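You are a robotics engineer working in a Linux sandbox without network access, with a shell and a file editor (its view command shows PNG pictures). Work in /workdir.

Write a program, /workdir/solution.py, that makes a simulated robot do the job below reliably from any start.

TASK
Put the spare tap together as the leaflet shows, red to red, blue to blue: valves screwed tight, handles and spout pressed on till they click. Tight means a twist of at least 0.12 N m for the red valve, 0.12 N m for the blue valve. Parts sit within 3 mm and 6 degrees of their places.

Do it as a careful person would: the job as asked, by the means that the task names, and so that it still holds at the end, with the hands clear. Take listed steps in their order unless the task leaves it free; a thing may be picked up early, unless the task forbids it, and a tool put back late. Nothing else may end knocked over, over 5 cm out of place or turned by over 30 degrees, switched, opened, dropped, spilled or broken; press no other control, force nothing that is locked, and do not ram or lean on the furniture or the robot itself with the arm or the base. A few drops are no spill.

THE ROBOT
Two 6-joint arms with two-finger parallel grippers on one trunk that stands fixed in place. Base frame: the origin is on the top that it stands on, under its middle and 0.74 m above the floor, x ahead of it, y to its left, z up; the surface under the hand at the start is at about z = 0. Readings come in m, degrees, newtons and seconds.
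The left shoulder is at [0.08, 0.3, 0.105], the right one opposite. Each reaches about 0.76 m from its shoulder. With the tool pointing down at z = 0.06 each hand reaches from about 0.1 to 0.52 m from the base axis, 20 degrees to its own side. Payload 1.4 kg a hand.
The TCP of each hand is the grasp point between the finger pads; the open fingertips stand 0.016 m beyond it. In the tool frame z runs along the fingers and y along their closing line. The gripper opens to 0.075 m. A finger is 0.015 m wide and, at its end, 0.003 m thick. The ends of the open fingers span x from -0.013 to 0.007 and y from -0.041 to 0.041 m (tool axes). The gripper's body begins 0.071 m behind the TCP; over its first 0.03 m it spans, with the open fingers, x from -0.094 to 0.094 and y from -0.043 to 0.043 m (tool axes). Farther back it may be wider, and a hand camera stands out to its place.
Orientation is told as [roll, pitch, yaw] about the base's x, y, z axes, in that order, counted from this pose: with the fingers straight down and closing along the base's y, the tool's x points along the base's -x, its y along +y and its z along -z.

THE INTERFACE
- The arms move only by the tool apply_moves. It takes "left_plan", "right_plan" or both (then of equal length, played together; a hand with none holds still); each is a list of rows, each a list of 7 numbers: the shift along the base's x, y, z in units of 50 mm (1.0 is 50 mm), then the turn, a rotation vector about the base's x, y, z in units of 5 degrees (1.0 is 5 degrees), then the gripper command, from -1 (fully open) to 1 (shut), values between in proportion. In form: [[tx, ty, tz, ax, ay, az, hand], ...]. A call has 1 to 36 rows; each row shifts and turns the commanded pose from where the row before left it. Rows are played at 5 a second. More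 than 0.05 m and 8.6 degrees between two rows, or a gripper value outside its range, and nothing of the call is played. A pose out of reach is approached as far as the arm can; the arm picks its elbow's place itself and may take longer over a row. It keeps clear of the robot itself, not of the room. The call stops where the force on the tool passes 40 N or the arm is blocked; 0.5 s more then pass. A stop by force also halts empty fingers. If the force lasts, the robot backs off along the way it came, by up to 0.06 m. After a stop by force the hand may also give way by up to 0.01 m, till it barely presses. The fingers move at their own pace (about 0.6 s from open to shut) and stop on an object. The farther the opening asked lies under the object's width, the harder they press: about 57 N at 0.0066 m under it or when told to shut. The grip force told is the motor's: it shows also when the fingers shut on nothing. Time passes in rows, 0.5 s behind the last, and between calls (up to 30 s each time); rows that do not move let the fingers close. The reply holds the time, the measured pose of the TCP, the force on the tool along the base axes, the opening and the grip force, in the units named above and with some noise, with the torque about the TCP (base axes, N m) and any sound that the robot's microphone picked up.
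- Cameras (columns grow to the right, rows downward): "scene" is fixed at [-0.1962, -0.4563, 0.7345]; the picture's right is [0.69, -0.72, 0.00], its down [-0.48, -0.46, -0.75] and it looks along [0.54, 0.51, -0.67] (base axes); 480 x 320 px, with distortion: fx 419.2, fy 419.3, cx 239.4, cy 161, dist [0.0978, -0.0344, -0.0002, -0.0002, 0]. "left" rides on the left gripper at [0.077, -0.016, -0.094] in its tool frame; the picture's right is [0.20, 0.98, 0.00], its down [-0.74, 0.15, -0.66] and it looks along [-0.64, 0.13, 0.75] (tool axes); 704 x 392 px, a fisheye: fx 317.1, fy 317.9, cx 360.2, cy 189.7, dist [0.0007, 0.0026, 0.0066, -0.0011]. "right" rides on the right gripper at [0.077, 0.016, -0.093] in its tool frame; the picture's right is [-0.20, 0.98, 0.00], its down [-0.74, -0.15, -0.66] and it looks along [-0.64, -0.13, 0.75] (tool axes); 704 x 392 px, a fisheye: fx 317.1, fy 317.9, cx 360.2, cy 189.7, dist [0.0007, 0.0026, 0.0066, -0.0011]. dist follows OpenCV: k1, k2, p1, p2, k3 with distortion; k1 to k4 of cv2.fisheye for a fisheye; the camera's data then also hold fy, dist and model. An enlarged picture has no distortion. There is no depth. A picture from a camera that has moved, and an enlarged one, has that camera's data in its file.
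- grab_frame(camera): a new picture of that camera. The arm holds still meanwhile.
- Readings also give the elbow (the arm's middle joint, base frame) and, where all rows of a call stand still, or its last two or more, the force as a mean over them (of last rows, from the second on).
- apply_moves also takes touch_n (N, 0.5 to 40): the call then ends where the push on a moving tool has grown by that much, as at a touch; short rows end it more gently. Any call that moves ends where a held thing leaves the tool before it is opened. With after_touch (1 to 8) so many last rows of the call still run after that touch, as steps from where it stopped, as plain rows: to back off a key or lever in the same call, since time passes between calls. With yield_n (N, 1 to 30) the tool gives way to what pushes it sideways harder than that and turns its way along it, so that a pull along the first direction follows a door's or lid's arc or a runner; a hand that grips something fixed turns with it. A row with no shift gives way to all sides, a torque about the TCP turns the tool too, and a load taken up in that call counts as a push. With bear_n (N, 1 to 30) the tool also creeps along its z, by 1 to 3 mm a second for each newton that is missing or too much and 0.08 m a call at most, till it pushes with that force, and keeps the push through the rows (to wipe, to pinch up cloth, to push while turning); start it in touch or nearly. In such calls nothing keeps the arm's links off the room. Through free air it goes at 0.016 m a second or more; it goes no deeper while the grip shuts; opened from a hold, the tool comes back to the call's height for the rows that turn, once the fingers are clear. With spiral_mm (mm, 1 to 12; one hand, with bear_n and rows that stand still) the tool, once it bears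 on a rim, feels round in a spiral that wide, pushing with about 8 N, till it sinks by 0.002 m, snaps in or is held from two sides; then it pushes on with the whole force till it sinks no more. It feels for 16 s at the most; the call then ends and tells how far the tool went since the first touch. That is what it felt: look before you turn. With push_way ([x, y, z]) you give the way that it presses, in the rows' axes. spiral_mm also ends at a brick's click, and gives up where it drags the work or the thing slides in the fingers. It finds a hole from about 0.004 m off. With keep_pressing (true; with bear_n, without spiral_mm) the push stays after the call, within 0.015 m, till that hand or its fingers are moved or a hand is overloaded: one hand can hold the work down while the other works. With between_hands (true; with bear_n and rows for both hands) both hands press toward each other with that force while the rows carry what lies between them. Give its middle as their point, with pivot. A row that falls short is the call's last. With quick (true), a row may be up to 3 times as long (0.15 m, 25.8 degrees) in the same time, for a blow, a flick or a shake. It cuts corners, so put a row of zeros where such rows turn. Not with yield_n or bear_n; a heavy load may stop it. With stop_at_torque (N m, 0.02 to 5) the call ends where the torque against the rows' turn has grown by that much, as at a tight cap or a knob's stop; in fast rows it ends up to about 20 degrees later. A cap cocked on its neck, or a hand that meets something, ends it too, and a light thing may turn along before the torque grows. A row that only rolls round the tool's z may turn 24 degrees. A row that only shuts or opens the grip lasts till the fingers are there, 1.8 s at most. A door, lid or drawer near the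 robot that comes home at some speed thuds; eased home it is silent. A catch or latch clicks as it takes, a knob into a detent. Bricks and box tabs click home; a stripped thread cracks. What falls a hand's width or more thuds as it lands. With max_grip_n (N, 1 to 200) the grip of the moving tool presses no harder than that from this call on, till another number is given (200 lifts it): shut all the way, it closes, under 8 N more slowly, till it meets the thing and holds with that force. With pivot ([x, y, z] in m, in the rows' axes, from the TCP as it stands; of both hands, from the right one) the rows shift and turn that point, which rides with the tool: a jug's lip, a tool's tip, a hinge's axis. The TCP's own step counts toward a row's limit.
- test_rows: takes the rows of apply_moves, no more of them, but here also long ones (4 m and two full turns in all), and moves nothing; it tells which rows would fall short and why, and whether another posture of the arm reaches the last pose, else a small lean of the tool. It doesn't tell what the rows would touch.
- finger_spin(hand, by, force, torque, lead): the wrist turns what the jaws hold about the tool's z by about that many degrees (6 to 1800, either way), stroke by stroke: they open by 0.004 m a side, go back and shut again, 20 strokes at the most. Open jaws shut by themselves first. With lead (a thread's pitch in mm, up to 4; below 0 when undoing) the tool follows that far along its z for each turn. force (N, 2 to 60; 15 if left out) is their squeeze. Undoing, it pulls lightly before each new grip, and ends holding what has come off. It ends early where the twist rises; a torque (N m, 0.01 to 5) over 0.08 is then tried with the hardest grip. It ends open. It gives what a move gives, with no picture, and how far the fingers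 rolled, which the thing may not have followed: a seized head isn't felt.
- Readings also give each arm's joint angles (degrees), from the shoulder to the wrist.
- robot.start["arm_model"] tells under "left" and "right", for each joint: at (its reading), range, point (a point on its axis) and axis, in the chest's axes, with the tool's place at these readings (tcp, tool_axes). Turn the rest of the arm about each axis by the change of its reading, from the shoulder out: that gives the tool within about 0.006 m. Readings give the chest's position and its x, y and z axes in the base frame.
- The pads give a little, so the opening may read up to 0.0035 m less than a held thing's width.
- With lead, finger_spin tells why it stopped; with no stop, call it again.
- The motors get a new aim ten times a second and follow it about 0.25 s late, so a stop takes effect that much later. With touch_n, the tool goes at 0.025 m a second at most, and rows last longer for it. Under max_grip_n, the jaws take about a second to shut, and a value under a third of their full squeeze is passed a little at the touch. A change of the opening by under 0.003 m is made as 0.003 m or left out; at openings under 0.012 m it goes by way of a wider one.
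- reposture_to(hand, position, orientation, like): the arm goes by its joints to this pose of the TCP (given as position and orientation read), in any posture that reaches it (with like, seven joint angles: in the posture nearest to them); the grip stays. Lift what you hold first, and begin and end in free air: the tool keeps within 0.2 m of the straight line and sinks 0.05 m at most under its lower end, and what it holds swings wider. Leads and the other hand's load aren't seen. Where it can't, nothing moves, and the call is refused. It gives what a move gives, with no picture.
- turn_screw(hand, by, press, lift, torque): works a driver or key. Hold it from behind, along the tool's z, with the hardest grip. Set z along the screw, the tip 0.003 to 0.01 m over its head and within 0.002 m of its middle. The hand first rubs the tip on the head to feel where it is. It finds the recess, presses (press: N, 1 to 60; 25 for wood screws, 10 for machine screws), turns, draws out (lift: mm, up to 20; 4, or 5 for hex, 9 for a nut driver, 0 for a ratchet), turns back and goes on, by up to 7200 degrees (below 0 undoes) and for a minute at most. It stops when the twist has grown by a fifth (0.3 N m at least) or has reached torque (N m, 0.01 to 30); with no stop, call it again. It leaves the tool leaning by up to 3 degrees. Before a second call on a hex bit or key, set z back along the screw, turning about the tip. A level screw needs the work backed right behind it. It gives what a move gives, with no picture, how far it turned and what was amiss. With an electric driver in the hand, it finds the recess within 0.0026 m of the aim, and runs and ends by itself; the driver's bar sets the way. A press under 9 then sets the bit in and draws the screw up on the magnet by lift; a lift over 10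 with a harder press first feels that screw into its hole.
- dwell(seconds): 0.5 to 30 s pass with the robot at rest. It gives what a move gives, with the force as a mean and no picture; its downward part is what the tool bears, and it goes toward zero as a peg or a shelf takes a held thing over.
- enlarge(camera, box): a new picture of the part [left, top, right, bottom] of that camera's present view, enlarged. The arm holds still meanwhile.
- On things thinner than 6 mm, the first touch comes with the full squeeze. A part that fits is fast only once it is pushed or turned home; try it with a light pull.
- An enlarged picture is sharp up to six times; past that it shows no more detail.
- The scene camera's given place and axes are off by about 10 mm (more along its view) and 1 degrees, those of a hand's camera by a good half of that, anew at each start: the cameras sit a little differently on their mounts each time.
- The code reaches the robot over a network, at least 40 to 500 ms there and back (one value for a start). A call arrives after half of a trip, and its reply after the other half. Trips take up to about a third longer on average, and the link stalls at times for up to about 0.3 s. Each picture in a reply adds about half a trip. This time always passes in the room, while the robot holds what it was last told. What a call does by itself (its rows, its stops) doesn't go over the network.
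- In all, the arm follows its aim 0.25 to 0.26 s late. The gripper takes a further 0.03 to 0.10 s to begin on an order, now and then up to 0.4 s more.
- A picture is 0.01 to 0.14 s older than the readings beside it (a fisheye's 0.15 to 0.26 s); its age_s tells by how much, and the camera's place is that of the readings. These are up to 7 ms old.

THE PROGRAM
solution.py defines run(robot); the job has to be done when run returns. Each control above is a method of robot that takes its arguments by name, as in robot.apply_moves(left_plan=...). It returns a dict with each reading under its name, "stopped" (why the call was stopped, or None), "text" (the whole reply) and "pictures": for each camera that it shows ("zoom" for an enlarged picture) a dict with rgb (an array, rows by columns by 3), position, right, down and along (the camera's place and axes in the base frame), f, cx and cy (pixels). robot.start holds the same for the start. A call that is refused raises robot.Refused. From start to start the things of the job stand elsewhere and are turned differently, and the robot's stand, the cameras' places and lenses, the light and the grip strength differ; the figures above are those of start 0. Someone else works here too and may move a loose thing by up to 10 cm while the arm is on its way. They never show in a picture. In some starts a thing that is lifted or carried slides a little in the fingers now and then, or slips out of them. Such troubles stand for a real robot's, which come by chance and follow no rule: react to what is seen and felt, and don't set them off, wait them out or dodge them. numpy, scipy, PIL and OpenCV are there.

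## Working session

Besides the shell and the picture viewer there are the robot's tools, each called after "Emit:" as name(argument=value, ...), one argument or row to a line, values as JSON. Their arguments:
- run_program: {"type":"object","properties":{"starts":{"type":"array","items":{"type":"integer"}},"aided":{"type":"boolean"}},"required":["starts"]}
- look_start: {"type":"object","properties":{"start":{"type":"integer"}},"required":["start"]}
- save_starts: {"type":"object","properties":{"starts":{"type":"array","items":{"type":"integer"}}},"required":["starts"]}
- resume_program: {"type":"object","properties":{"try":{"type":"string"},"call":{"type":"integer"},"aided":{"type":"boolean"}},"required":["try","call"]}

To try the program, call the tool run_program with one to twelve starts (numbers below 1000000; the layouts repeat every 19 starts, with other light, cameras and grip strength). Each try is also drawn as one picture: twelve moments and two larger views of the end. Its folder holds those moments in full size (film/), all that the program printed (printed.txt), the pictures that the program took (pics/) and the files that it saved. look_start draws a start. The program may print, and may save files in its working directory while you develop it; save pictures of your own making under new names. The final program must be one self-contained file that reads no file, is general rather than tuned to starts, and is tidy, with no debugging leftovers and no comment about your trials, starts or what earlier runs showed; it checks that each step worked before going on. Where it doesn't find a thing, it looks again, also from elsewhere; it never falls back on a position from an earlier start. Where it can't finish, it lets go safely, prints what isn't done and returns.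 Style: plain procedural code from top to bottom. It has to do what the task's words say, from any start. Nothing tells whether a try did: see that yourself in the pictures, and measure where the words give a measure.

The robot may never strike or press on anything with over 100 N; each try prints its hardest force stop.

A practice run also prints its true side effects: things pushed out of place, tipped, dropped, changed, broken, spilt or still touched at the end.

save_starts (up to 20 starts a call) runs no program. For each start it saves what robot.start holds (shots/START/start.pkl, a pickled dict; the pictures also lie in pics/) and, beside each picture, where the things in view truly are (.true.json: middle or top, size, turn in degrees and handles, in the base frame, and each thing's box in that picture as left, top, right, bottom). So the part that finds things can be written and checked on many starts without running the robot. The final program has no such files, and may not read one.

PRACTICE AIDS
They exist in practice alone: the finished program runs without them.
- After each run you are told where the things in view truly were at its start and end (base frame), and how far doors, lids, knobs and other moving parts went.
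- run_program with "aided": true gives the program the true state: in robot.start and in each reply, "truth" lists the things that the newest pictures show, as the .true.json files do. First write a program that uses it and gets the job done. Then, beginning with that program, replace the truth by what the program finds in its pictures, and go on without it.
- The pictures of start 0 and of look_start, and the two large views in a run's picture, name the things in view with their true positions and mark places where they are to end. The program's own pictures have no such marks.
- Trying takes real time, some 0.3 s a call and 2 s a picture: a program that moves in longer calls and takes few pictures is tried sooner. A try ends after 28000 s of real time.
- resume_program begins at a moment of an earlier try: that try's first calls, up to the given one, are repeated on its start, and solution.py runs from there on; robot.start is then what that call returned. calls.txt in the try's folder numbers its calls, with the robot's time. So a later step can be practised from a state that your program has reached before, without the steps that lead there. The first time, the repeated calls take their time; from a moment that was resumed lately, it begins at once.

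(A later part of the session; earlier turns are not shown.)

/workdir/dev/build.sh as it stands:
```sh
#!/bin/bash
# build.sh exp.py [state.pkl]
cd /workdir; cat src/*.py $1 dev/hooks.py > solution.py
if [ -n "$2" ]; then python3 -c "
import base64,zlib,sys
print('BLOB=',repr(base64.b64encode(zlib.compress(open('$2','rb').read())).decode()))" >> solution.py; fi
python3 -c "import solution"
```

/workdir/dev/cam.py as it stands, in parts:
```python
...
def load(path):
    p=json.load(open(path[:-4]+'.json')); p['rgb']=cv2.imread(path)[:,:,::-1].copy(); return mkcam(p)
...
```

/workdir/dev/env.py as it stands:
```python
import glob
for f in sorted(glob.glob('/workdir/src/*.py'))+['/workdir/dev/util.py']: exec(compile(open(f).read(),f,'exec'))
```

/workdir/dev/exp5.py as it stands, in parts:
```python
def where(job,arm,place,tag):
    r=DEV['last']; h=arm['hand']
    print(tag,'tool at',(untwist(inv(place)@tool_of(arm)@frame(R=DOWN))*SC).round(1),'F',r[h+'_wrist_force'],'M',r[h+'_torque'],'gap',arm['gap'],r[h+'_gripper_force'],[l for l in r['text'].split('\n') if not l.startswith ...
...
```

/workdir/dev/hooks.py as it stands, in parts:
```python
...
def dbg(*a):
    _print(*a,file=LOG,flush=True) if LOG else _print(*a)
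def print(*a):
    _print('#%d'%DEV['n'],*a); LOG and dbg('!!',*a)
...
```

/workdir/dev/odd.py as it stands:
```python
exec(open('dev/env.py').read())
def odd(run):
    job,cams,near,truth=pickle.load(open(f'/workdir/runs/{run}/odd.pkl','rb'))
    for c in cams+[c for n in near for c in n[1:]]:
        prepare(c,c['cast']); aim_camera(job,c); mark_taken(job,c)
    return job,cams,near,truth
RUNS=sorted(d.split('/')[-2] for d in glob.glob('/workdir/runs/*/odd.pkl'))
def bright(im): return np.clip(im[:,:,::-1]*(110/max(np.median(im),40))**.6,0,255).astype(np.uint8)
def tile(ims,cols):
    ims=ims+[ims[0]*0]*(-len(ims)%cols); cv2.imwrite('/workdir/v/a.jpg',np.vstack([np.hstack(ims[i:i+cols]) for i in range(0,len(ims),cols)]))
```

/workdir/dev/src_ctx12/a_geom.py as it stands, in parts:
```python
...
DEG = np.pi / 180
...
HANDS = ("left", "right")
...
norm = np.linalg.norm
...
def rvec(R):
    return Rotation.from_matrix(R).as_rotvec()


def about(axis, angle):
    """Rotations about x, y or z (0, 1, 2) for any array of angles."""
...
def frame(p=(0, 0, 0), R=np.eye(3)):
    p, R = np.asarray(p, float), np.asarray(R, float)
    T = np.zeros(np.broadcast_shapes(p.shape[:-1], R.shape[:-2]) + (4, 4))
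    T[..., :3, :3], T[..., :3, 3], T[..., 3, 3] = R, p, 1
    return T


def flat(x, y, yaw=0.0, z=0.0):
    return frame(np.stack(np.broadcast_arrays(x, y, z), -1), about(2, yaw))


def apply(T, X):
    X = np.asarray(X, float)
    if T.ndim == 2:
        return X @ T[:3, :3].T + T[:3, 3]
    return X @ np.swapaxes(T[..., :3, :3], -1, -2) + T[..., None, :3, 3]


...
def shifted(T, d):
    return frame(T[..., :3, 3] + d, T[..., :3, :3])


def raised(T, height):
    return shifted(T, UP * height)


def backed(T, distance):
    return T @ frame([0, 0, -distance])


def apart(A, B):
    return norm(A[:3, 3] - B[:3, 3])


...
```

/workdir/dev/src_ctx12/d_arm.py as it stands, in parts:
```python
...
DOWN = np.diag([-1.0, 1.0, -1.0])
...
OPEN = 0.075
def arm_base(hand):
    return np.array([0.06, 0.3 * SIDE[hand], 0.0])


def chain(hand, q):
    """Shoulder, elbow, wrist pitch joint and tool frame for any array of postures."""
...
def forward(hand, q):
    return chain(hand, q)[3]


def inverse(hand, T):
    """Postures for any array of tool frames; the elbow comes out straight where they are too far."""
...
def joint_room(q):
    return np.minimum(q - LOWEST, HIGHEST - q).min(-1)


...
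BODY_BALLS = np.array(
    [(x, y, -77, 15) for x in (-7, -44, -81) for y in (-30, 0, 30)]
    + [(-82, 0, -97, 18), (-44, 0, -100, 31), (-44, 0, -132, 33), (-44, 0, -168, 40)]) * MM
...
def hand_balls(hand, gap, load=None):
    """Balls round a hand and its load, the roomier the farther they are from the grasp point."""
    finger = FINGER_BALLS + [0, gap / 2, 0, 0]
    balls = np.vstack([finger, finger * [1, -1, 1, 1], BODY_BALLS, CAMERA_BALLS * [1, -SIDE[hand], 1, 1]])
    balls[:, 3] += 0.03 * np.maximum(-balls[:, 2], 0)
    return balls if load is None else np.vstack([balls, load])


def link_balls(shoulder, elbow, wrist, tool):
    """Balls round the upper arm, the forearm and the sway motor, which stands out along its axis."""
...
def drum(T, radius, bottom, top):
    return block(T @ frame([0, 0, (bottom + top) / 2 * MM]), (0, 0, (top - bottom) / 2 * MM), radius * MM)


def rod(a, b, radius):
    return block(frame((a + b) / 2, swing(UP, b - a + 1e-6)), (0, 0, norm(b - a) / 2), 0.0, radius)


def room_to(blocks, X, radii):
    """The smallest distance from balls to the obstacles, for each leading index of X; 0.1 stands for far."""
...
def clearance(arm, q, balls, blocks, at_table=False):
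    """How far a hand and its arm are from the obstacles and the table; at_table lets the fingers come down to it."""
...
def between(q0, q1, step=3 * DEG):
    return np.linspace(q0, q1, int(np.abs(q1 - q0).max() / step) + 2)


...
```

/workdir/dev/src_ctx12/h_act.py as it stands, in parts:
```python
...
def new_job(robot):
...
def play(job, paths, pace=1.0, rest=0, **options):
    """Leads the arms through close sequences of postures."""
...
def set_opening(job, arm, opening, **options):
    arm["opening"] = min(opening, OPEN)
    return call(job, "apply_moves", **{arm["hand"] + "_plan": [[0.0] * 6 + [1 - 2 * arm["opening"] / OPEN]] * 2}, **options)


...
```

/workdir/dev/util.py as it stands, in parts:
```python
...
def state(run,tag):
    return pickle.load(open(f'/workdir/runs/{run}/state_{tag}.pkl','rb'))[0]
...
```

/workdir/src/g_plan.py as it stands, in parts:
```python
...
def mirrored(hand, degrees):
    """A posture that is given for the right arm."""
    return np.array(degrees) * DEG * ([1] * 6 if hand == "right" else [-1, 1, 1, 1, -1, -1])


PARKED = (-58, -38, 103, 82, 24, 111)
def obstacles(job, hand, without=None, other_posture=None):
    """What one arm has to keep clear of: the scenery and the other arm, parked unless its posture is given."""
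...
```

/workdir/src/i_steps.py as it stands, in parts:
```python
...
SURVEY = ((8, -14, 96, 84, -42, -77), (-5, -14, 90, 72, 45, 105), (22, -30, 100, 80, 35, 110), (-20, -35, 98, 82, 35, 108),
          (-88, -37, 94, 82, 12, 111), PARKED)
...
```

View /workdir/runs/047_start44/film.png

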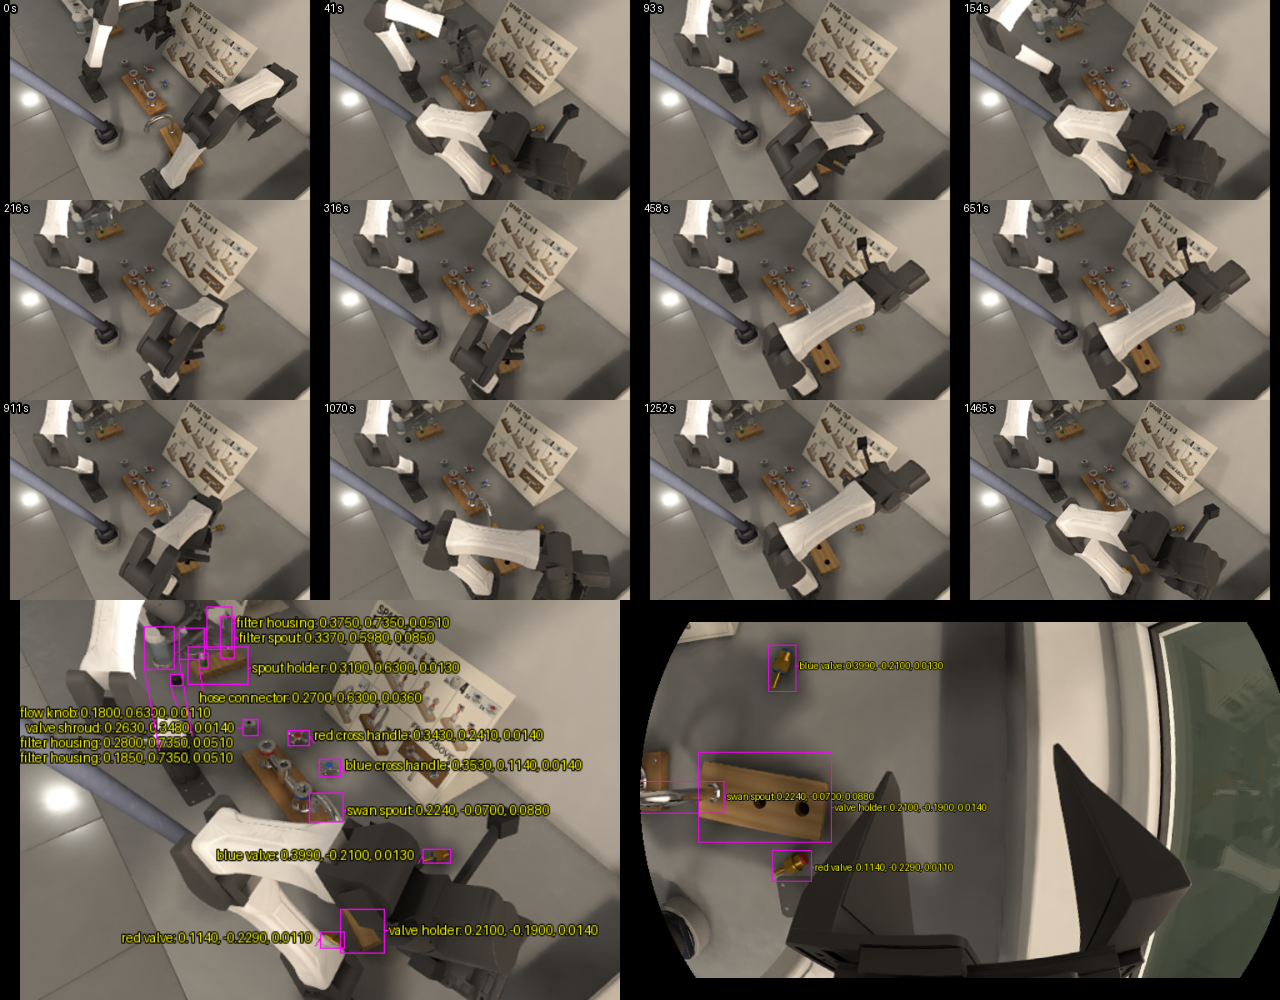

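```bash
cd /workdir; cat > dev/exp15.py <<'EOF'


def run(robot):
    job=new_job(robot); arms=job['arms'].values()
    starts = {arm["hand"]: forward(arm["hand"], arm["q"]) for arm in arms}
    lifted = {hand: np.array([raised(T, 0.02), frame(T[:3, 3] * [1, 1, 0] + [-0.01, 0, 0.27], about(1, -33 * DEG) @ DOWN)]) for hand, T in starts.items()}
    play(job, {hand: inverse(hand, T) for hand, T in lifted.items()})
    play(job, {'left':between(job['arms']['left']['q'],mirrored('left',SURVEY[0]),2*DEG)[1:],'right':between(job['arms']['right']['q'],np.array([20,-5,90,60,0,0])*DEG,2*DEG)[1:]},rest=2)
    play(job, {'left':between(job['arms']['left']['q'],mirrored('left',PARKED),2*DEG)[1:]},rest=2)
    arm=job['arms']['right']; q0=arm['q'].copy(); rng=np.random.default_rng(1); out=[]
    def test(path,gap):
        F=forward('right',np.vstack([q0,path]))
        rows=[[float(v) for v in (*((b[:3,3]-a[:3,3])/0.05),*(rvec(b[:3,:3]@a[:3,:3].T)/(5*DEG)),1-2*gap/OPEN)] for a,b in zip(F[:-1],F[1:])]
        try: t=robot.test_rows(right_plan=rows)['text']
        except robot.Refused as e: return None,'refused '+str(e)
        m=re.search(r'rows? (\d+)',t); return (int(m.group(1)) if m else None),t
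    n=0
    while n<520:
        p=rng.uniform([-0.02,-0.48,0.01],[0.24,0.36,0.14]); tilt=rng.uniform(0,65)*DEG
        R=about(2,rng.uniform(0,6.28))@about(1,tilt)@about(2,rng.uniform(0,6.28))@DOWN
        q=inverse('right',frame(p,R))
        if joint_room(q)<2*DEG or apart(forward('right',q),frame(p))>1e-4: continue
        sh,el,wr,T=chain('right',q); b=hand_balls('right',0.04)
        if (apply(T,b[:,:3])[:,2]-b[:,3]).min()<0: continue
        n+=1
        path=np.linspace(q0,q,37)[1:]; k,t=test(path,0.04)
        if n<8: dbg(k,t)
        if k is None: out.append((q,None,t)); continue
        a=path[k-2] if k>1 else q0; fine=np.vstack([np.linspace(q0,a,27)[1:],np.linspace(a,path[k-1],11)[1:]])
        k2,t2=test(fine,0.04)
        out.append((q,fine[k2-1] if k2 else path[k-1],t2 if k2 else t))
    pickle.dump((out,job['arms']['left']['q']),open('probe.pkl','wb'))
EOF
dev/build.sh dev/exp15.py
```

```text
(no output)
```

Emit:
run_program(
  starts=[0],
  aided=true,
)

```text
start 0: the program ran to its end; ended at 91 s after 748 calls; force stops 0; side effects: none; picture: runs/048_start0/film.png
truly, at the start (base frame, m): valve shroud middle [0.446, 0.367, 0.014], turned -143.0 degrees; valve shroud middle [0.411, 0.191, 0.014], turned 81.0 degrees; red valve middle [0.221, -0.228, 0.013], turned -122.0 degrees; red cross handle middle [0.32, 0.27, 0.014], turned 7.0 degrees; blue valve middle [0.437, -0.203, 0.011], turned 145.0 degrees; blue cross handle middle [0.306, 0.413, 0.014], turned 96.0 degrees; swan spout middle [0.289, -0.157, 0.089], turned -84.0 degrees; valve holder middle [0.352, -0.221, 0.014], turned -80.0 degrees; tap leaflet middle [0.578, 0.098, 0.133], turned -91.0 degrees; filter spout middle [0.387, 0.548, 0.085],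 turned -30.0 degrees; hose connector middle [0.32, 0.58, 0.036], turned -90.0 degrees; spout holder middle [0.36, 0.58, 0.013], turned -90.0 degrees; flow knob middle [0.23, 0.58, 0.011], turned -90.0 degrees; filter housing middle [0.425, 0.685, 0.051], turned -90.0 degrees; filter housing middle [0.33, 0.685, 0.051], turned -90.0 degrees; filter housing middle [0.235, 0.685, 0.051], turned -90.0 degrees
truly, at the end (base frame, m): valve shroud middle [0.446, 0.367, 0.014], turned -143.0 degrees; valve shroud middle [0.411, 0.191, 0.014], turned 81.0 degrees; red cross handle middle [0.32, 0.27, 0.014], turned 7.0 degrees; blue valve middle [0.437, -0.203, 0.011], turned 145.0 degrees; blue cross handle middle [0.306, 0.413, 0.014], turned 96.0 degrees; swan spout middle [0.289, -0.157, 0.089], turned -84.0 degrees; valve holder middle [0.352, -0.221, 0.014], turned -80.0 degrees; filter spout middle [0.387, 0.548, 0.085], turned -30.0 degrees; hose connector middle [0.32, 0.58, 0.036], turned -90.0 degrees; flow knob middle [0.23, 0.58, 0.011], turned -90.0 degrees; spout holder middle [0.36, 0.58, 0.013], turned -90.0 degrees; tap leaflet middle [0.578, 0.098, 0.133], turned -91.0 degrees; filter housing middle [0.235, 0.685, 0.051], turned -90.0 degrees; filter housing middle [0.33, 0.685, 0.051], turned -90.0 degrees; filter housing middle [0.425, 0.685, 0.051], turned -90.0 degrees
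```

```bash
cd /workdir; cut -c1-420 runs/048_start0/log.txt | head -12; cat > dev/t67.py <<'EOF'
exec(open('dev/odd.py').read())
import collections
out,ql=pickle.load(open('runs/048_start0/probe.pkl','rb'))
def why(t):
    m=re.search(r'row \d+: ([^;)]*)',t); return m.group(1) if m else t[:60]
print(collections.Counter(why(t) if b is not None else 'ok' for q,b,t in out))
EOF
python3 dev/t67.py
```

```text
None every row is in reach
27 right hand would fall short: row 27, 28, 29, 30, 31, 32, 33, 34, 35, 36 (row 27: the arm would meet the robot's body; short by 0.013 m and 4.0 degrees; no clear posture reaches the last pose from here)
None every row is in reach
33 right hand would fall short: row 33, 34, 35, 36 (row 33: the arm would meet the robot's body; short by 0.007 m and 3.0 degrees; no clear posture reaches the last pose from here; it does with the tool turned by [12.0, 27.0, 0.0] degrees about the base axes)
26 right hand would fall short: row 26, 27, 28, 29, 30, 31, 32, 33, 34, 35, 36 (row 26: the arm would meet the robot's body; short by 0.009 m and 1.0 degrees; no clear posture reaches the last pose from here)
None every row is in reach
None every row is in reach
Counter({'ok': 295, "the arm would meet the robot's body": 165, 'the arm would meet the other arm': 60})
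```

```bash
cd /workdir; cat >> dev/t67.py <<'EOF'
job=seen=state('045_start44','red_valve'); arm=job['arms']['right']; arm['errors']=arm['errors']*0
def parts(q):
    sh,el,wr,T=chain('right',q); b=hand_balls('right',OPEN); X=apply(T,b[:,:3]); L,r=link_balls(sh,el,wr,T)
    X=np.vstack([X,L]); R=np.r_[b[:,3],r]
    lab=['finger']*42+['body']*len(BODY_BALLS)+['cam']*5+['upper%d'%i for i in range(6)]+['fore%d'%i for i in range(5)]+['sway1','sway2']
    return X,R,np.array(lab)
rows=[]
for q,b,t in out:
    if b is None or 'body' not in why(t): continue
    X,R,lab=parts(b); keep=np.array(['upper' not in l for l in lab])
    X,R,lab=X[keep],R[keep],lab[keep]
    d=norm(X[:,:2],axis=1)-R; i=d.argmin()
    o=room_to([drum(frame(arm_base('right')),0,0,60)],X[:,None],R[:,None]); j=o.argmin()
    l=room_to([drum(frame(arm_base('left')),0,0,60)],X[:,None],R[:,None]); k=l.argmin()
    rows.append((d[i]*1e3,lab[i],X[i]*1e3,o[j]*1e3,lab[j],X[j]*1e3,l[k]*1e3,clearance(arm,b,hand_balls('right',OPEN),[],True)*1e3))
for r in sorted(rows,key=lambda r:r[0])[::2]: print('pole %.0f %s %s | own %.0f %s %s | left %.0f | mine %.0f'%(r[0],r[1],r[2].round(),r[3],r[4],r[5].round(),r[6],r[7]))
EOF
python3 dev/t67.py
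```

```text
Counter({'ok': 295, "the arm would meet the robot's body": 165, 'the arm would meet the other arm': 60})
pole -41 body [  5.  -0. 200.] | own 100 finger [ 130. -100.   92.] | left 100 | mine 75
pole -34 sway2 [  1.  -4. 288.] | own 100 finger [ 98. -31. 101.] | left 100 | mine 100
pole -27 sway1 [ 10.   4. 266.] | own 100 finger [ 70. -23.  42.] | left 100 | mine 76
pole -24 sway2 [ 14.   2. 194.] | own 100 finger [   2. -115.   39.] | left 100 | mine 75
pole -22 fore4 [-16. -11. 318.] | own 100 finger [ 5. 97. 80.] | left 100 | mine 100
pole -21 body [ 21. -13. 284.] | own 100 finger [ 86.   3. 103.] | left 100 | mine 100
pole -16 body [ 24.  15. 240.] | own 100 finger [102.  78.  74.] | left 100 | mine 77
pole -14 body [ 29. -12. 261.] | own 100 finger [ 44. -58.  74.] | left 100 | mine 100
pole -13 body [ 29. -15. 250.] | own 100 finger [69. 10. 63.] | left 100 | mine 99
pole -10 body [ 35.   0. 202.] | own 100 finger [109. -52.  31.] | left 100 | mine 57
pole -10 finger [ -5.  -1. 163.] | own 100 finger [ 71. -38.  82.] | left 100 | mine 100
pole -8 cam [-12. -10. 196.] | own 100 finger [10. 64. 77.] | left 100 | mine 83
pole -8 cam [ -4.  -2. 240.] | own 100 finger [ 23.  68. 127.] | left 100 | mine 100
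pole -7 finger [  8.   0. 196.] | own 100 finger [  7.  -6. 114.] | left 100 | mine 100
pole -6 finger [ -8.  -4. 174.] | own 100 finger [ 29. -41.  92.] | left 100 | mine 100
pole -5 finger [  6.  -3. 169.] | own 100 finger [ 14.  11. 107.] | left 100 | mine 100
pole -3 cam [-13.  16. 208.] | own 100 finger [66. 32. 91.] | left 100 | mine 100
pole -3 finger [ 11.  -3. 131.] | own 100 finger [ 94. -69.  31.] | left 100 | mine 58
pole -2 cam [  1.  22. 141.] | own 100 finger [ 68. 140.  98.] | left 100 | mine 100
pole -1 sway2 [-16. -33. 281.] | own 100 finger [-17. -82.  90.] | left 100 | mine 100
pole 0 sway2 [-12. -36. 285.] | own 100 finger [110. -76. 114.] | left 100 | mine 100
pole 1 body [ 46.   2. 228.] | own 100 finger [112. -79.  65.] | left 100 | mine 88
pole 5 finger [ 14.  13. 127.] | own 100 finger [ 33. -76.  54.] | left 100 | mine 94
pole 6 cam [ -9. -28. 168.] | own 100 finger [94. 11. 78.] | left 100 | mine 100
pole 8 finger [ 17.  15. 139.] | own 100 finger [60. 35. 55.] | left 100 | mine 93
pole 14 cam [ 22. -31.  89.] | own 100 finger [91. 83. 39.] | left 100 | mine 65
pole 15 finger [ 30.  -1. 124.] | own 100 finger [ 59. -25.  50.] | left 100 | mine 94
pole 19 finger [ 31. -13. 110.] | own 100 finger [ 14. -85.  48.] | left 100 | mine 82
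pole 23 finger [ 33. -18. 106.] | own 100 finger [ 31. -61.  36.] | left 100 | mine 77
pole 24 finger [ 32. -22. 101.] | own 100 finger [ 30. -97.  39.] | left 100 | mine 74
pole 25 finger [ 32. -23. 107.] | own 100 finger [  37. -118.   40.] | left 100 | mine 55
pole 27 cam [ -4. -50. 198.] | own 100 finger [29.  0. 69.] | left 100 | mine 100
pole 29 finger [ 30.  32. 119.] | own 100 finger [ 51. 110.  36.] | left 100 | mine 74
pole 36 sway2 [  9. -73. 200.] | own 90 finger [  13. -219.   54.] | left 100 | mine -4
pole 54 finger [ 29. -63. 154.] | own 66 cam [  93. -229.  105.] | left 100 | mine -27
pole 61 fore0 [108. -35. 278.] | own 100 finger [ 26. 222.  60.] | left 68 | mine 63
pole 65 fore1 [106. -40. 272.] | own 100 finger [124. 287.  26.] | left 52 | mine 38
pole 70 sway2 [  -1. -108.  242.] | own 97 finger [  30. -204.   99.] | left 100 | mine -1
pole 85 finger [ 47. -88. 185.] | own 65 cam [  16. -246.  115.] | left 100 | mine -37
pole 90 sway2 [  23. -125.  252.] | own 77 finger [  55. -221.   73.] | left 100 | mine -12
pole 93 sway2 [  76. -107.  152.] | own 66 finger [ 113. -250.   97.] | left 100 | mine -19
pole 118 finger [  44. -125.  201.] | own 97 cam [  39. -299.  179.] | left 100 | mine -19
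pole 136 finger [  79. -129.  118.] | own 72 finger [  93. -234.   88.] | left 100 | mine -24
pole 149 finger [ 105. -126.  125.] | own 89 finger [  93. -214.   65.] | left 100 | mine -1
pole 155 fore0 [  77. -192.  295.] | own 72 finger [  48. -380.   93.] | left 100 | mine -17
pole 158 fore0 [  22. -209.  316.] | own 83 cam [  34. -337.  157.] | left 100 | mine -23
pole 165 finger [ 104. -146.  208.] | own 79 finger [  94. -237.   99.] | left 100 | mine -10
pole 172 fore0 [  -5. -224.  313.] | own 77 cam [  91. -345.  145.] | left 100 | mine -35
pole 183 finger [  97. -172.  144.] | own 83 finger [ 122. -243.   95.] | left 100 | mine -18
pole 188 fore0 [  65. -231.  324.] | own 97 finger [  51. -400.  101.] | left 100 | mine -1
pole 190 finger [ 125. -162.  157.] | own 71 finger [ 109. -255.   89.] | left 100 | mine 3
pole 192 fore0 [  32. -242.  331.] | own 94 cam [  55. -342.  170.] | left 100 | mine -17
pole 197 fore0 [  53. -243.  337.] | own 100 finger [ 166. -368.  112.] | left 100 | mine -19
pole 199 body [ 157. -187.  187.] | own 69 finger [ 126. -257.   87.] | left 100 | mine -16
pole 200 cam [  46. -219.  184.] | own 67 finger [ 125. -286.   81.] | left 100 | mine -17
pole 200 fore0 [  34. -250.  333.] | own 90 cam [ 102. -318.  165.] | left 100 | mine -20
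pole 203 fore0 [ -28. -254.  308.] | own 79 finger [ 113. -354.  110.] | left 100 | mine -25
pole 204 fore0 [ -29. -254.  310.] | own 80 finger [ 111. -335.  132.] | left 100 | mine -29
pole 206 fore0 [ -15. -258.  321.] | own 91 cam [  72. -347.  164.] | left 100 | mine -18
pole 210 fore0 [  54. -257.  331.] | own 97 finger [  57. -404.   99.] | left 100 | mine 6
pole 214 finger [ 156. -168.   72.] | own 70 finger [ 125. -271.   28.] | left 100 | mine -9
pole 216 fore0 [ -20. -267.  313.] | own 64 finger [ 118. -338.   78.] | left 100 | mine -27
pole 220 fore0 [  26. -270.  329.] | own 79 finger [ 119. -365.   90.] | left 100 | mine -9
pole 221 body [ 161. -212.  277.] | own 93 cam [  79. -277.  173.] | left 100 | mine -19
pole 223 cam [  30. -245.  167.] | own 65 finger [ 123. -318.   73.] | left 100 | mine -11
pole 223 fore0 [  57. -269.  343.] | own 100 finger [ 172. -388.   99.] | left 100 | mine -11
pole 231 fore0 [ -12. -282.  320.] | own 75 cam [ 136. -337.  113.] | left 100 | mine -23
pole 236 fore0 [  45. -285.  341.] | own 100 finger [ 100. -422.   44.] | left 100 | mine -7
pole 240 finger [ 162. -197.  136.] | own 66 finger [ 125. -279.   69.] | left 100 | mine -16
pole 242 finger [ 116. -229.  167.] | own 75 finger [ 128. -310.   94.] | left 100 | mine -8
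pole 242 fore0 [  52. -290.  341.] | own 56 finger [ 100. -341.   44.] | left 100 | mine -17
pole 244 fore0 [  69. -288.  344.] | own 74 finger [  70. -369.   92.] | left 100 | mine -10
pole 246 fore1 [ -30. -293.  286.] | own 84 finger [ 136. -304.  124.] | left 100 | mine -20
pole 249 fore0 [  60. -295.  345.] | own 95 finger [  89. -394.   61.] | left 100 | mine 75
pole 250 fore0 [  60. -296.  339.] | own 75 finger [  98. -373.   85.] | left 100 | mine -16
pole 252 fore0 [  60. -298.  341.] | own 100 finger [ 147. -451.   29.] | left 100 | mine 47
pole 255 fore0 [  60. -301.  347.] | own 89 cam [  50. -365.  152.] | left 100 | mine -22
pole 263 fore0 [  55. -310.  347.] | own 67 finger [  32. -362.   59.] | left 100 | mine -7
pole 265 fore0 [  62. -311.  350.] | own 100 finger [  81. -472.   35.] | left 100 | mine 75
pole 272 fore0 [  48. -320.  349.] | own 100 finger [  23. -395.   48.] | left 100 | mine 63
pole 290 fore0 [  78. -333.  349.] | own 100 finger [ 176. -350.   62.] | left 100 | mine -16
pole 295 fore0 [ 120. -326.  344.] | own 72 finger [ 133. -298.   46.] | left 100 | mine -11
pole 337 fore0 [  67. -383.  347.] | own 100 finger [  37. -402.   59.] | left 100 | mine 7
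```

```bash
cd /workdir; cat > dev/t68.py <<'EOF'
exec(open('dev/t67.py').read().split("rows=[]")[0])
def desc(b):
    X,R,lab=parts(b); keep=np.array(['upper' not in l for l in lab]); X,R,lab=X[keep],R[keep],lab[keep]; s=''
    for nm,bl in (('trunk',drum(np.eye(4),0,0,105)),('own',drum(frame(arm_base('right')),0,0,60)),('left',drum(frame(arm_base('left')),0,0,60))):
        to_local,half=bl[:2]; Y=np.abs(apply(to_local,X))-half; d=norm(np.maximum(Y,0),axis=1)-R; i=d.argmin(); s+='%s %.0f %s %s | '%(nm,d[i]*1e3,lab[i],(X[i]*1e3).round())
    return s+'mine %.0f %.0f'%(clearance(arm,b,hand_balls('right',OPEN),[],True)*1e3,clearance(arm,b,hand_balls('right',OPEN),[drum(np.eye(4), 50, 0, 70), drum(np.eye(4), 25, 0, 900),drum(frame(arm_base('left')), 50, 0, 70)],True)*1e3)
m=np.array([-1,1,1,1,-1,-1])
for q in (np.array([-82.36,28.13,87.8,24.75,-6.08,-29.14])*m,np.array([77.36,1.8,126.95,79.99,-5.74,-28.88])): print(q,desc(q*DEG))
for q,b,t in out:
    if b is not None and 'body' in why(t) and clearance(arm,b,hand_balls('right',OPEN),[drum(np.eye(4), 50, 0, 70), drum(np.eye(4), 25, 0, 900),drum(frame(arm_base('left')), 50, 0, 70)],True)>0.003: print((b/DEG).round(),desc(b))
print('other arm')
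job['arms']['left']['q']=ql
bl=obstacles(job,'right',None,ql)[-5:]
print(np.sort([round(clearance(arm,b,hand_balls('right',OPEN),bl,True)*1e3) for q,b,t in out if b is not None and 'other' in why(t)]))
print('ok',np.sort([round(clearance(arm,q,hand_balls('right',OPEN),bl,True)*1e3) for q,b,t in out if b is None])[:60])
EOF
python3 dev/t68.py
```

```text
Counter({'ok': 295, "the arm would meet the robot's body": 165, 'the arm would meet the other arm': 60})
[82.36 28.13 87.8  24.75  6.08 29.14] trunk 83 cam [ 29. 102. 117.] | own 278 fore0 [  86. -108.  327.] | left 60 finger [ 60. 242.  82.] | mine 81 13
[ 77.36   1.8  126.95  79.99  -5.74 -28.88] trunk 102 sway2 [120. -33. 169.] | own 80 finger [  85. -223.   67.] | left 317 sway2 [120. -33. 169.] | mine 65 59
[-82. -25. 144.  61.  -8. -78.] trunk 294 fore0 [  54. -257.  331.] | own 97 finger [  57. -404.   99.] | left 567 fore0 [  54. -257.  331.] | mine 6 6
[-72. -26. 144.  57.  -4. -50.] trunk 290 fore0 [  45. -254.  329.] | own 94 finger [  88. -399.   94.] | left 564 fore0 [  45. -254.  329.] | mine 5 5
[-85.   4. 125.  78. -19. -11.] trunk 381 cam [  39. -391.  201.] | own 103 finger [  37. -402.   59.] | left 682 cam [  39. -391.  201.] | mine 7 7
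[-94. -15. 141.  57.  14.  25.] trunk 333 fore0 [  60. -298.  341.] | own 105 finger [  50. -417.   82.] | left 609 fore0 [  60. -298.  341.] | mine 47 47
[-120.  -10.  132.   71.   15.  -69.] trunk 337 cam [ -78. -351.  137.] | own 101 finger [  21. -395.   54.] | left 632 fore0 [  48. -320.  349.] | mine 63 63
[-81. -18. 130.  82.   3.  29.] trunk 329 fore0 [  58. -288.  348.] | own 67 finger [  71. -363.   86.] | left 603 fore0 [  58. -288.  348.] | mine 6 6
[-88. -16. 136.  70.  19.   9.] trunk 333 fore0 [  60. -295.  345.] | own 95 finger [  89. -394.   61.] | left 607 fore0 [  60. -295.  345.] | mine 75 75
[ 66.  -8. 132.  72.  28. -76.] trunk 91 finger [ 88. -58. 113.] | own 112 finger [  71. -184.   88.] | left 348 finger [ 88. -58. 113.] | mine 57 55
[80. 49. 56. 70. 23. 68.] trunk 136 finger [ 78. 129. 104.] | own 294 fore0 [108. -35. 278.] | left 68 finger [ 77. 231.  85.] | mine 63 18
[-81. -13. 131.  73. -19.  71.] trunk 349 fore0 [  62. -311.  350.] | own 105 finger [  49. -407.   65.] | left 624 fore0 [  62. -311.  350.] | mine 75 75
[ 39. -25. 131.  81.   1. -38.] trunk 196 finger [ 125. -162.  157.] | own 71 finger [ 109. -255.   89.] | left 462 finger [ 125. -162.  157.] | mine 3 3
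[ 71.   0. 128.  74.  20.  -4.] trunk 64 finger [ 51. -61. 107.] | own 111 finger [  75. -189.   42.] | left 328 sway2 [148. -37. 173.] | mine 7 7
other arm
[-40 -40 -40 -38 -36 -35 -33 -33 -33 -32 -32 -32 -31 -31 -30 -26 -26 -26 -25 -24 -23 -23 -21 -21 -20 -18 -18 -18 -17 -16 -16 -16 -14 -13 -12 -11 -11  -9  -6  -6  -6  -5  -5  -4  -3  -2   0   2   2
   3   5   5   6   6   8   8   9  14  14  16]
ok [-23 -19 -19 -18 -16 -16 -13 -13 -13 -12 -12 -12 -11 -10  -9  -8  -8  -7  -5  -5  -4  -4  -3  -3  -3  -3  -2  -2  -2  -1  -1  -1   0   0   1   1   1   2   2   3   4   5   5   5   5   5   6   7   7
   7   7   7   7   8   8   8   8   8   8   9]
```

```bash
cd /workdir; cat > dev/t68.py <<'EOF'
exec(open('dev/t67.py').read().split("rows=[]")[0])
import matplotlib; matplotlib.use('Agg'); import matplotlib.pyplot as plt
m=np.array([-1,1,1,1,-1,-1])
B=[np.array([-82.36,28.13,87.8,24.75,-6.08,-29.14])*m*DEG,np.array([77.36,1.8,126.95,79.99,-5.74,-28.88])*DEG]
B+=[b for q,b,t in out if b is not None and 'body' in why(t) and clearance(arm,b,hand_balls('right',OPEN),[drum(np.eye(4), 50, 0, 70), drum(np.eye(4), 25, 0, 900)],True)>0.003]
def near(b,gap=OPEN):
    sh,el,wr,T=chain('right',b); bb=hand_balls('right',gap); X=apply(T,bb[:,:3]); best=None
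    for h in HANDS:
        Y=X-arm_base(h); d=norm(np.maximum(np.abs(Y)-[0.033,0.102,0.003],0),axis=1)-bb[:,3]; i=d.argmin()
        if best is None or d[i]<best[0]: best=(d[i],Y[i],h,i)
    return best
for b in B:
    d,Y,h,i=near(b,0.04); print('%.0f'%(d*1e3),(Y*1e3).round(),h,i,(b/DEG).round())
print('ok')
for d,Y,h,i in sorted((near(q,0.04) for q,b,t in out if b is None),key=lambda r:r[0])[:25]: print('%.0f'%(d*1e3),(Y*1e3).round(),h,i)
EOF
python3 dev/t68.py
```

```text
Counter({'ok': 295, "the arm would meet the robot's body": 165, 'the arm would meet the other arm': 60})Traceback (most recent call last):
  File "/workdir/dev/t68.py", line 2, in <module>
    import matplotlib; matplotlib.use('Agg'); import matplotlib.pyplot as plt
    ^^^^^^^^^^^^^^^^^
ModuleNotFoundError: No module named 'matplotlib'
```

```bash
cd /workdir; sed -i '/matplotlib/d' dev/t68.py; python3 dev/t68.py
```

```text
Counter({'ok': 295, "the arm would meet the robot's body": 165, 'the arm would meet the other arm': 60})
52 [ 44. -90.  55.] left 21 [82. 28. 88. 25.  6. 29.]
56 [39. 89. 60.] right 1 [ 77.   2. 127.  80.  -6. -29.]
41 [ -41. -133.   30.] right 1 [-82. -25. 144.  61.  -8. -78.]
33 [   6. -130.   24.] right 0 [-72. -26. 144.  57.  -4. -50.]
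55 [ -37. -116.   58.] right 1 [-85.   4. 125.  78. -19. -11.]
22 [  37. -120.   18.] right 21 [-94. -15. 141.  57.  14.  25.]
41 [ -50. -106.   42.] right 0 [-120.  -10.  132.   71.   15.  -69.]
78 [ 24. -77.  82.] right 22 [-81. -18. 130.  82.   3.  29.]
49 [  50. -103.   51.] right 22 [-88. -16. 136.  70.  19.   9.]
47 [60. -4. 43.] left 1 [ 80.  36.  96.  -9.  24. -79.]
46 [  5. 128.  43.] right 0 [ 66.  -8. 132.  72.  28. -76.]
48 [-23. -93.  52.] left 1 [80. 49. 56. 70. 23. 68.]
52 [  -5. -121.   53.] right 21 [-81. -13. 131.  73. -19.  71.]
88 [68. 50. 86.] right 1 [ 39. -25. 131.  81.   1. -38.]
46 [  2. 125.  45.] right 22 [ 71.   0. 128.  74.  20.  -4.]
ok
2 [ 36. -92.   5.] right 22
9 [  31. -101.   14.] left 22
28 [ -44. -129.    6.] right 0
29 [58. 84. 21.] right 2
31 [   8. -127.   25.] right 0
35 [-52. -87.  34.] right 0
39 [  27. -159.   29.] right 59
43 [ 74. -77.  21.] left 21
48 [  15. -104.   53.] left 22
49 [  52. -142.   28.] left 0
51 [85. 52. 10.] right 21
51 [ 54. -88.  51.] right 21
51 [  21. -127.   49.] right 21
52 [-54. -94.  52.] right 0
55 [ -51. -150.   27.] right 0
56 [ -3. 140.  46.] right 0
57 [ -22. -139.   48.] right 0
57 [ 58. 152.  48.] right 20
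58 [  48. -101.   61.] left 0
58 [ -12. -114.   62.] right 21
59 [ -44. -107.   62.] right 21
59 [ 19. 150.  59.] right 20
60 [  59. -109.   73.] left 20
60 [  67. -139.   38.] left 22
60 [54. 76. 61.] right 21
```

```bash
cd /workdir; python3 - <<'EOF'
s=open('dev/exp15.py').read()
s=s[:s.index("    n=0\n")]+'''    for actual,gap,count in ((0.07,0.07,260),(0.025,0.025,260),(0.025,0.07,60)):
      set_opening(job,arm,actual); set_opening(job,arm,actual); n=0
      while n<count:
        c=[arm_base('right'),arm_base('right'),arm_base('left'),np.zeros(3)][rng.integers(4)]
        p=c+(rng.uniform([-0.05,-0.15,0.004],[0.075,0.15,0.03]) if c[1] else rng.uniform([0,-0.08,0.004],[0.08,0.08,0.03])); tilt=rng.uniform(0,60)*DEG
        R=about(2,rng.uniform(0,6.28))@about(1,tilt)@about(2,rng.uniform(0,6.28))@DOWN
        Ts=np.array([backed(frame(p,R),d) for d in np.linspace(0.116,0,30)]); q=inverse('right',Ts)
        if joint_room(q).min()<2*DEG or apart(forward('right',q[-1]),frame(p))>1e-4 or np.abs(np.diff(q,axis=0)).max()>0.2: continue
        if clearance(arm,q,hand_balls('right',gap),obstacles({**job,'tap':flat(5,5),'things':{'leaflet':flat(5,5)}},'right')[-4:],True).min()<0.008: continue
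        n+=1
        path=np.vstack([np.linspace(q0,q[0],7)[1:],q]); k,t=test(path,gap)
        out.append((actual,gap,Ts,k,t))
    pickle.dump(out,open('probe.pkl','wb'))
'''
open('dev/exp16.py','w').write(s)
EOF
dev/build.sh dev/exp16.py
```

```text
(no output)
```

Emit:
run_program(
  starts=[0],
  aided=true,
)

```text
start 0: the program ran to its end; ended at 89 s after 589 calls; force stops 0; side effects: none; picture: runs/049_start0/film.png
truly, at the start (base frame, m): valve shroud middle [0.446, 0.367, 0.014], turned -143.0 degrees; valve shroud middle [0.411, 0.191, 0.014], turned 81.0 degrees; red valve middle [0.221, -0.228, 0.013], turned -122.0 degrees; red cross handle middle [0.32, 0.27, 0.014], turned 7.0 degrees; blue valve middle [0.437, -0.203, 0.011], turned 145.0 degrees; blue cross handle middle [0.306, 0.413, 0.014], turned 96.0 degrees; swan spout middle [0.289, -0.157, 0.089], turned -84.0 degrees; valve holder middle [0.352, -0.221, 0.014], turned -80.0 degrees; tap leaflet middle [0.578, 0.098, 0.133], turned -91.0 degrees; filter spout middle [0.387, 0.548, 0.085], turned -30.0 degrees; hose connector middle [0.32, 0.58, 0.036], turned -90.0 degrees; spout holder middle [0.36, 0.58, 0.013], turned -90.0 degrees; flow knob middle [0.23, 0.58, 0.011], turned -90.0 degrees; filter housing middle [0.425, 0.685, 0.051], turned -90.0 degrees; filter housing middle [0.33, 0.685, 0.051], turned -90.0 degrees; filter housing middle [0.235, 0.685, 0.051], turned -90.0 degrees
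truly, at the end (base frame, m): valve shroud middle [0.446, 0.367, 0.014], turned -143.0 degrees; valve shroud middle [0.411, 0.191, 0.014], turned 81.0 degrees; red cross handle middle [0.32, 0.27, 0.014], turned 7.0 degrees; blue valve middle [0.437, -0.203, 0.011], turned 145.0 degrees; blue cross handle middle [0.306, 0.413, 0.014], turned 96.0 degrees; swan spout middle [0.289, -0.157, 0.089], turned -84.0 degrees; valve holder middle [0.352, -0.221, 0.014], turned -80.0 degrees; filter spout middle [0.387, 0.548, 0.085], turned -30.0 degrees; hose connector middle [0.32, 0.58, 0.036], turned -90.0 degrees; flow knob middle [0.23, 0.58, 0.011], turned -90.0 degrees; spout holder middle [0.36, 0.58, 0.013], turned -90.0 degrees; tap leaflet middle [0.578, 0.098, 0.133], turned -91.0 degrees; filter housing middle [0.235, 0.685, 0.051], turned -90.0 degrees; filter housing middle [0.33, 0.685, 0.051], turned -90.0 degrees; filter housing middle [0.425, 0.685, 0.051], turned -90.0 degrees
```

```bash
cd /workdir; cat > dev/t69.py <<'EOF'
exec(open('dev/odd.py').read())
import collections
out=pickle.load(open('runs/049_start0/probe.pkl','rb'))
def why(t):
    m=re.search(r'row \d+: ([^;)]*)',t); return m.group(1) if m else t[:40]
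print(collections.Counter((a,g,why(t),k is not None and k<=7) for a,g,Ts,k,t in out))
data=[]
for a,g,Ts,k,t in out:
    if k is None and 'every' in t: data.append((a,g,Ts[-1],False,None))
    elif k and k>7 and 'body' in why(t):
        short=float(re.search(r'short by ([0-9.]+) m',t).group(1)); data.append((a,g,backed(Ts[k-7],min(short,0.004)*0+0.002),True,short))
pickle.dump(data,open('v/probe.pkl','wb'))
for a,g,T,hit,short in data[:260:5]:
    c=min([arm_base('right'),arm_base('left'),np.zeros(3)],key=lambda c:norm(c-T[:3,3]))
    print(hit,short,c[1],((T[:3,3]-c)*1e3).round(),T[:3,2].round(1),T[:3,0].round(1))
EOF
python3 dev/t69.py
```

```text
Counter({(0.025, 0.025, "the arm would meet the robot's body", False): 122, (0.07, 0.07, "the arm would meet the robot's body", True): 121, (0.07, 0.07, "the arm would meet the robot's body", False): 111, (0.025, 0.025, "the arm would meet the robot's body", True): 82, (0.025, 0.025, 'every row is in reach', False): 43, (0.025, 0.07, "the arm would meet the robot's body", False): 31, (0.07, 0.07, 'every row is in reach', False): 17, (0.025, 0.07, "the arm would meet the robot's body", True): 15, (0.025, 0.07, 'every row is in reach', False): 14, (0.025, 0.025, 'the arm would meet the other arm', True): 13, (0.07, 0.07, 'the arm would meet the other arm', True): 11})
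True 0.006 0.0 [74. 27. 28.] [-0.2 -0.  -1. ] [-0.8 -0.5  0.2]
True 0.004 0.0 [ 51.  21. 136.] [-0.1 -0.  -1. ] [-0.9 -0.5  0.1]
True 0.007 0.0 [ 49. -67.  66.] [-0.1  0.1 -1. ] [-0.4 -0.9 -0. ]
True 0.003 0.0 [ 80.   6. 118.] [-0.2  0.  -1. ] [ 0.9 -0.4 -0.2]
True 0.006 0.0 [ 72. -53.  44.] [-0.3  0.2 -0.9] [-0.9 -0.4  0.2]
True 0.005 0.0 [ 38. -47. 133.] [ 0.1 -0.1 -1. ] [-0.4 -0.9  0. ]
True 0.004 0.0 [ 71. -33.  63.] [-0.1 -0.  -1. ] [-0.7 -0.7  0.1]
True 0.006 0.0 [ 37. -75.  45.] [-0.5  0.4 -0.8] [ 0.9  0.1 -0.4]
False None 0.0 [ 71. -75.  29.] [-0.1 -0.  -1. ] [-0.4 -0.9  0. ]
True 0.004 0.0 [ 46. -62.  53.] [-0.2  0.2 -1. ] [ 0.7 -0.6 -0.3]
True 0.005 0.0 [ 39. -37.  49.] [ 0.1  0.4 -0.9] [-1.   0.2 -0. ]
True 0.004 0.0 [ 38. -84.  43.] [-0.2  0.2 -1. ] [-0.4 -0.9 -0.1]
False None 0.0 [ 80. -45.  16.] [-0.1 -0.  -1. ] [-0.8  0.5  0.1]
True 0.005 0.0 [48. 33. 92.] [-0.4  0.1 -0.9] [ 0.9  0.  -0.4]
True 0.006 0.0 [ 67. -56. 103.] [-0. -0. -1.] [ 0.9 -0.3 -0. ]
True 0.004 0.0 [ 22. -72.  61.] [-0.4  0.2 -0.9] [ 0.5 -0.8 -0.4]
False None -0.3 [ 34. 141.   9.] [ 0.3 -0.1 -1. ] [-0.9 -0.5 -0.2]
True 0.006 0.0 [34. 73. 60.] [-0.1 -0.  -1. ] [-1.   0.1  0.1]
True 0.006 0.0 [ 43. -44.  61.] [-0.1  0.6 -0.8] [ 1.  -0.  -0.2]
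True 0.006 0.0 [ 47. -37.  77.] [-0.4  0.1 -0.9] [ 0.8 -0.5 -0.4]
True 0.003 0.0 [ 48. -43.  57.] [-0.6  0.1 -0.8] [ 0.6 -0.6 -0.5]
True 0.005 0.0 [81. 19. 37.] [-0.1  0.3 -0.9] [-1.  -0.2  0. ]
True 0.005 0.0 [70. 19. 77.] [-0.3 -0.  -0.9] [ 0.3 -1.  -0.1]
False None 0.0 [ 69. -30.  11.] [-0.4  0.1 -0.9] [-0.8  0.4  0.4]
True 0.003 0.0 [ 51. -60.  53.] [-0.1  0.3 -1. ] [-1.  -0.   0.1]
True 0.006 0.0 [ 52. -15. 111.] [-0.3  0.1 -0.9] [ 0.  -1.  -0.1]
True 0.004 0.0 [ 70. -44.  28.] [-0.4  0.  -0.9] [ 0.6 -0.7 -0.3]
True 0.007 0.0 [70. 39. 32.] [-0.2 -0.  -1. ] [ 0.9 -0.5 -0.1]
True 0.005 0.0 [ 51. -18.  90.] [-0.3  0.3 -0.9] [ 0.9 -0.2 -0.4]
True 0.003 0.0 [ 35. -82.  55.] [ 0.   0.1 -1. ] [-0.3 -0.9 -0.1]
True 0.005 0.0 [ 76. -17. 139.] [ 0.  -0.1 -1. ] [ 1.  -0.1  0. ]
True 0.007 0.0 [62. 16. 61.] [-0.   0.2 -1. ] [-0.2 -0.9 -0.2]
False None -0.3 [-34. 139.  25.] [-0.   0.1 -1. ] [-0.8 -0.5  0. ]
True 0.006 0.0 [ 11. -68. 120.] [-0.  0. -1.] [-0.3 -1.   0. ]
True 0.004 0.0 [ 54. -67.  39.] [-0.3  0.1 -1. ] [ 0.2 -1.  -0.1]
True 0.004 0.0 [39. 34. 86.] [-0.3  0.1 -1. ] [-0.8  0.5  0.3]
False None 0.0 [76. 21. 23.] [-0.2  0.6 -0.8] [-0.6 -0.7 -0.4]
True 0.006 0.0 [ 68. -20.  44.] [-0.7  0.3 -0.7] [ 0.  -0.9 -0.4]
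True 0.005 0.0 [ 33.  15. 106.] [ 0. -0. -1.] [-1.   0.1 -0. ]
True 0.006 0.0 [ 43. -57. 117.] [ 0.1  0.1 -1. ] [ 0.1 -1.  -0.1]
True 0.005 0.0 [ 69. -23.  34.] [-0.7  0.2 -0.7] [ 0.3 -0.8 -0.6]
True 0.006 0.0 [71. -6. 49.] [-0.7  0.4 -0.7] [ 0.2 -0.8 -0.6]
True 0.006 0.0 [73. 14. 23.] [-0.1  0.1 -1. ] [ 0.2 -1.  -0.1]
True 0.005 0.0 [  1. -54.  86.] [ 0.1  0.4 -0.9] [-0.6 -0.7 -0.4]
False None 0.0 [70. 78. 20.] [-0.5  0.6 -0.7] [-0.4 -0.8 -0.4]
False None 0.0 [73. 73. 27.] [ 0.1  0.5 -0.9] [ 0.5 -0.8 -0.4]
False None -0.3 [ -19. -143.   19.] [-0.  0. -1.] [-0.9  0.5  0. ]
True 0.007 0.0 [ 61. -14.  60.] [-0.1  0.1 -1. ] [-0.6 -0.8 -0. ]
True 0.004 0.0 [ 40. -55.  61.] [ 0.4  0.6 -0.7] [-0.7 -0.4 -0.6]
True 0.005 0.0 [  8. -62.  60.] [-0.1  0.3 -1. ] [-1.   0.1  0.1]
True 0.005 0.0 [ 40. -36.  63.] [-0.1  0.1 -1. ] [-0.9 -0.4  0.1]
True 0.004 0.0 [ 37. -71. 101.] [-0.1  0.2 -1. ] [ 0.2 -0.9 -0.3]
```

```bash
cd /workdir; cat > dev/t70.py <<'EOF'
exec(open('dev/odd.py').read())
from scipy.optimize import least_squares
data=pickle.load(open('v/probe.pkl','rb'))
def seg(a,b,c,d):
    t=np.linspace(0,1,25)[:,None]; P=a[:,None]+t*(b-a)[:,None]; s=np.clip(((P-c)@(d-c))/((d-c)@(d-c)),0,1)
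    return norm(P-c-s[...,None]*(d-c),axis=-1).min(1)
for nm,cs in (('plate',[arm_base('right'),arm_base('left')]),('trunk',[np.zeros(3)])):
    D=[(a,g,shifted(T,-c),h) for a,g,T,h,s in data for c in cs if norm((T[:3,3]-c)[:2])<(0.2 if nm=='plate' else 0.13) and (nm=='trunk')==(norm(T[:2,3])<0.13)]
    A,G,T,H=(np.array(v) for v in zip(*D)); print(nm,len(D),H.sum())
    for gapsrc,gp in (('actual',A),('rows',G),('fixed',A*0+0.075)):
        def dist(p):
            xa,ya,za,xb,yb,zb,L,z0,x0,R=p; d=[]
            c,e=(np.array([x0,-L,z0]),np.array([x0,L,z0])) if nm=='plate' else (np.array([x0,0,-0.1]),np.array([x0,0,L+z0]))
            for s in (-1,1):
                a=(T@np.c_[xa+0*gp,s*(ya+gp/2),za+0*gp,1+0*gp][...,None])[:,:3,0]; b=(T@np.c_[xb+0*gp,s*(yb+gp/2),zb+0*gp,1+0*gp][...,None])[:,:3,0]
                d.append(seg(a,b,c,e))
            return np.min(d,0)-R
        res=lambda p: np.r_[np.where(H,dist(p),np.minimum(dist(p),0))/0.002,(p-p0)/0.05]
        p0=np.array([0,0.003,0,-0.03,0.01,-0.05,0.07,0,0,0.07]); f=least_squares(res,p0,loss='soft_l1')
        r=res(f.x)[:len(H)]*2; print(' ',gapsrc,(f.x*1e3).round(),'cost %.0f'%f.cost,np.percentile(r[H],[2,10,50,90,98]).round(1),np.sort(r[~H])[:4].round(1))
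    if nm=='plate':
        for gapsrc,gp in (('actual',A),):
            d=np.array([ (lambda b:room_to([rod(np.array([0,-0.07,0]),np.array([0,0.07,0]),0)],apply(t,b[:,:3]),b[:,3]))(hand_balls('right',g)) for t,g in zip(T,gp)])
            print(np.sort(d[H]*1e3).round(),np.sort(d[~H]*1e3).round())
EOF
python3 dev/t70.py
```

```text
plate 35 11
  actual [ -0.  -6.  12.   0.   5. -56.  21.  54.  -6. 101.] cost 2 [-0.9 -0.6 -0.1  0.7  1.2] [-0.4  0.   0.   0. ]
  rows [  1.  -5.  14.   2.   8. -57.  40.  50.  -4.  81.] cost 1 [-1.  -0.9  0.   0.8  0.8] [-0.  0.  0.  0.]
  fixed [  7. -81. -11. -20.  -3. -54.  45.  55.  16.  66.] cost 17 [-6.6 -2.8 -0.1 10.2 11.1] [-1.7 -0.  -0.   0. ]
[50. 51. 52. 53. 54. 54. 56. 64. 64. 69. 73.] [55. 57. 57. 57. 58. 59. 59. 60. 60. 60. 60. 63. 65. 65. 65. 66. 66. 68. 72. 73. 73. 79. 84. 97.]
trunk 303 253
  actual [  2. -15. -27. -34. -11. -45.  78.   8.  -8.  76.] cost 888 [-18.3 -10.9  -0.2  17.   27.4] [-0.8  0.   0.   0. ]
  rows [  5. -16. -17. -36. -18. -38.  77.   7.  -8.  70.] cost 941 [-21.  -13.1   0.2  17.5  28.2] [-6.6 -4.9 -2.5 -1.4]
  fixed [ -3. -40. -25. -27. -34. -51.  78.   8.  -6.  81.] cost 1009 [-23.2 -15.1   0.1  16.   25.3] [-2.3 -1.2 -1.1 -0.7]
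```

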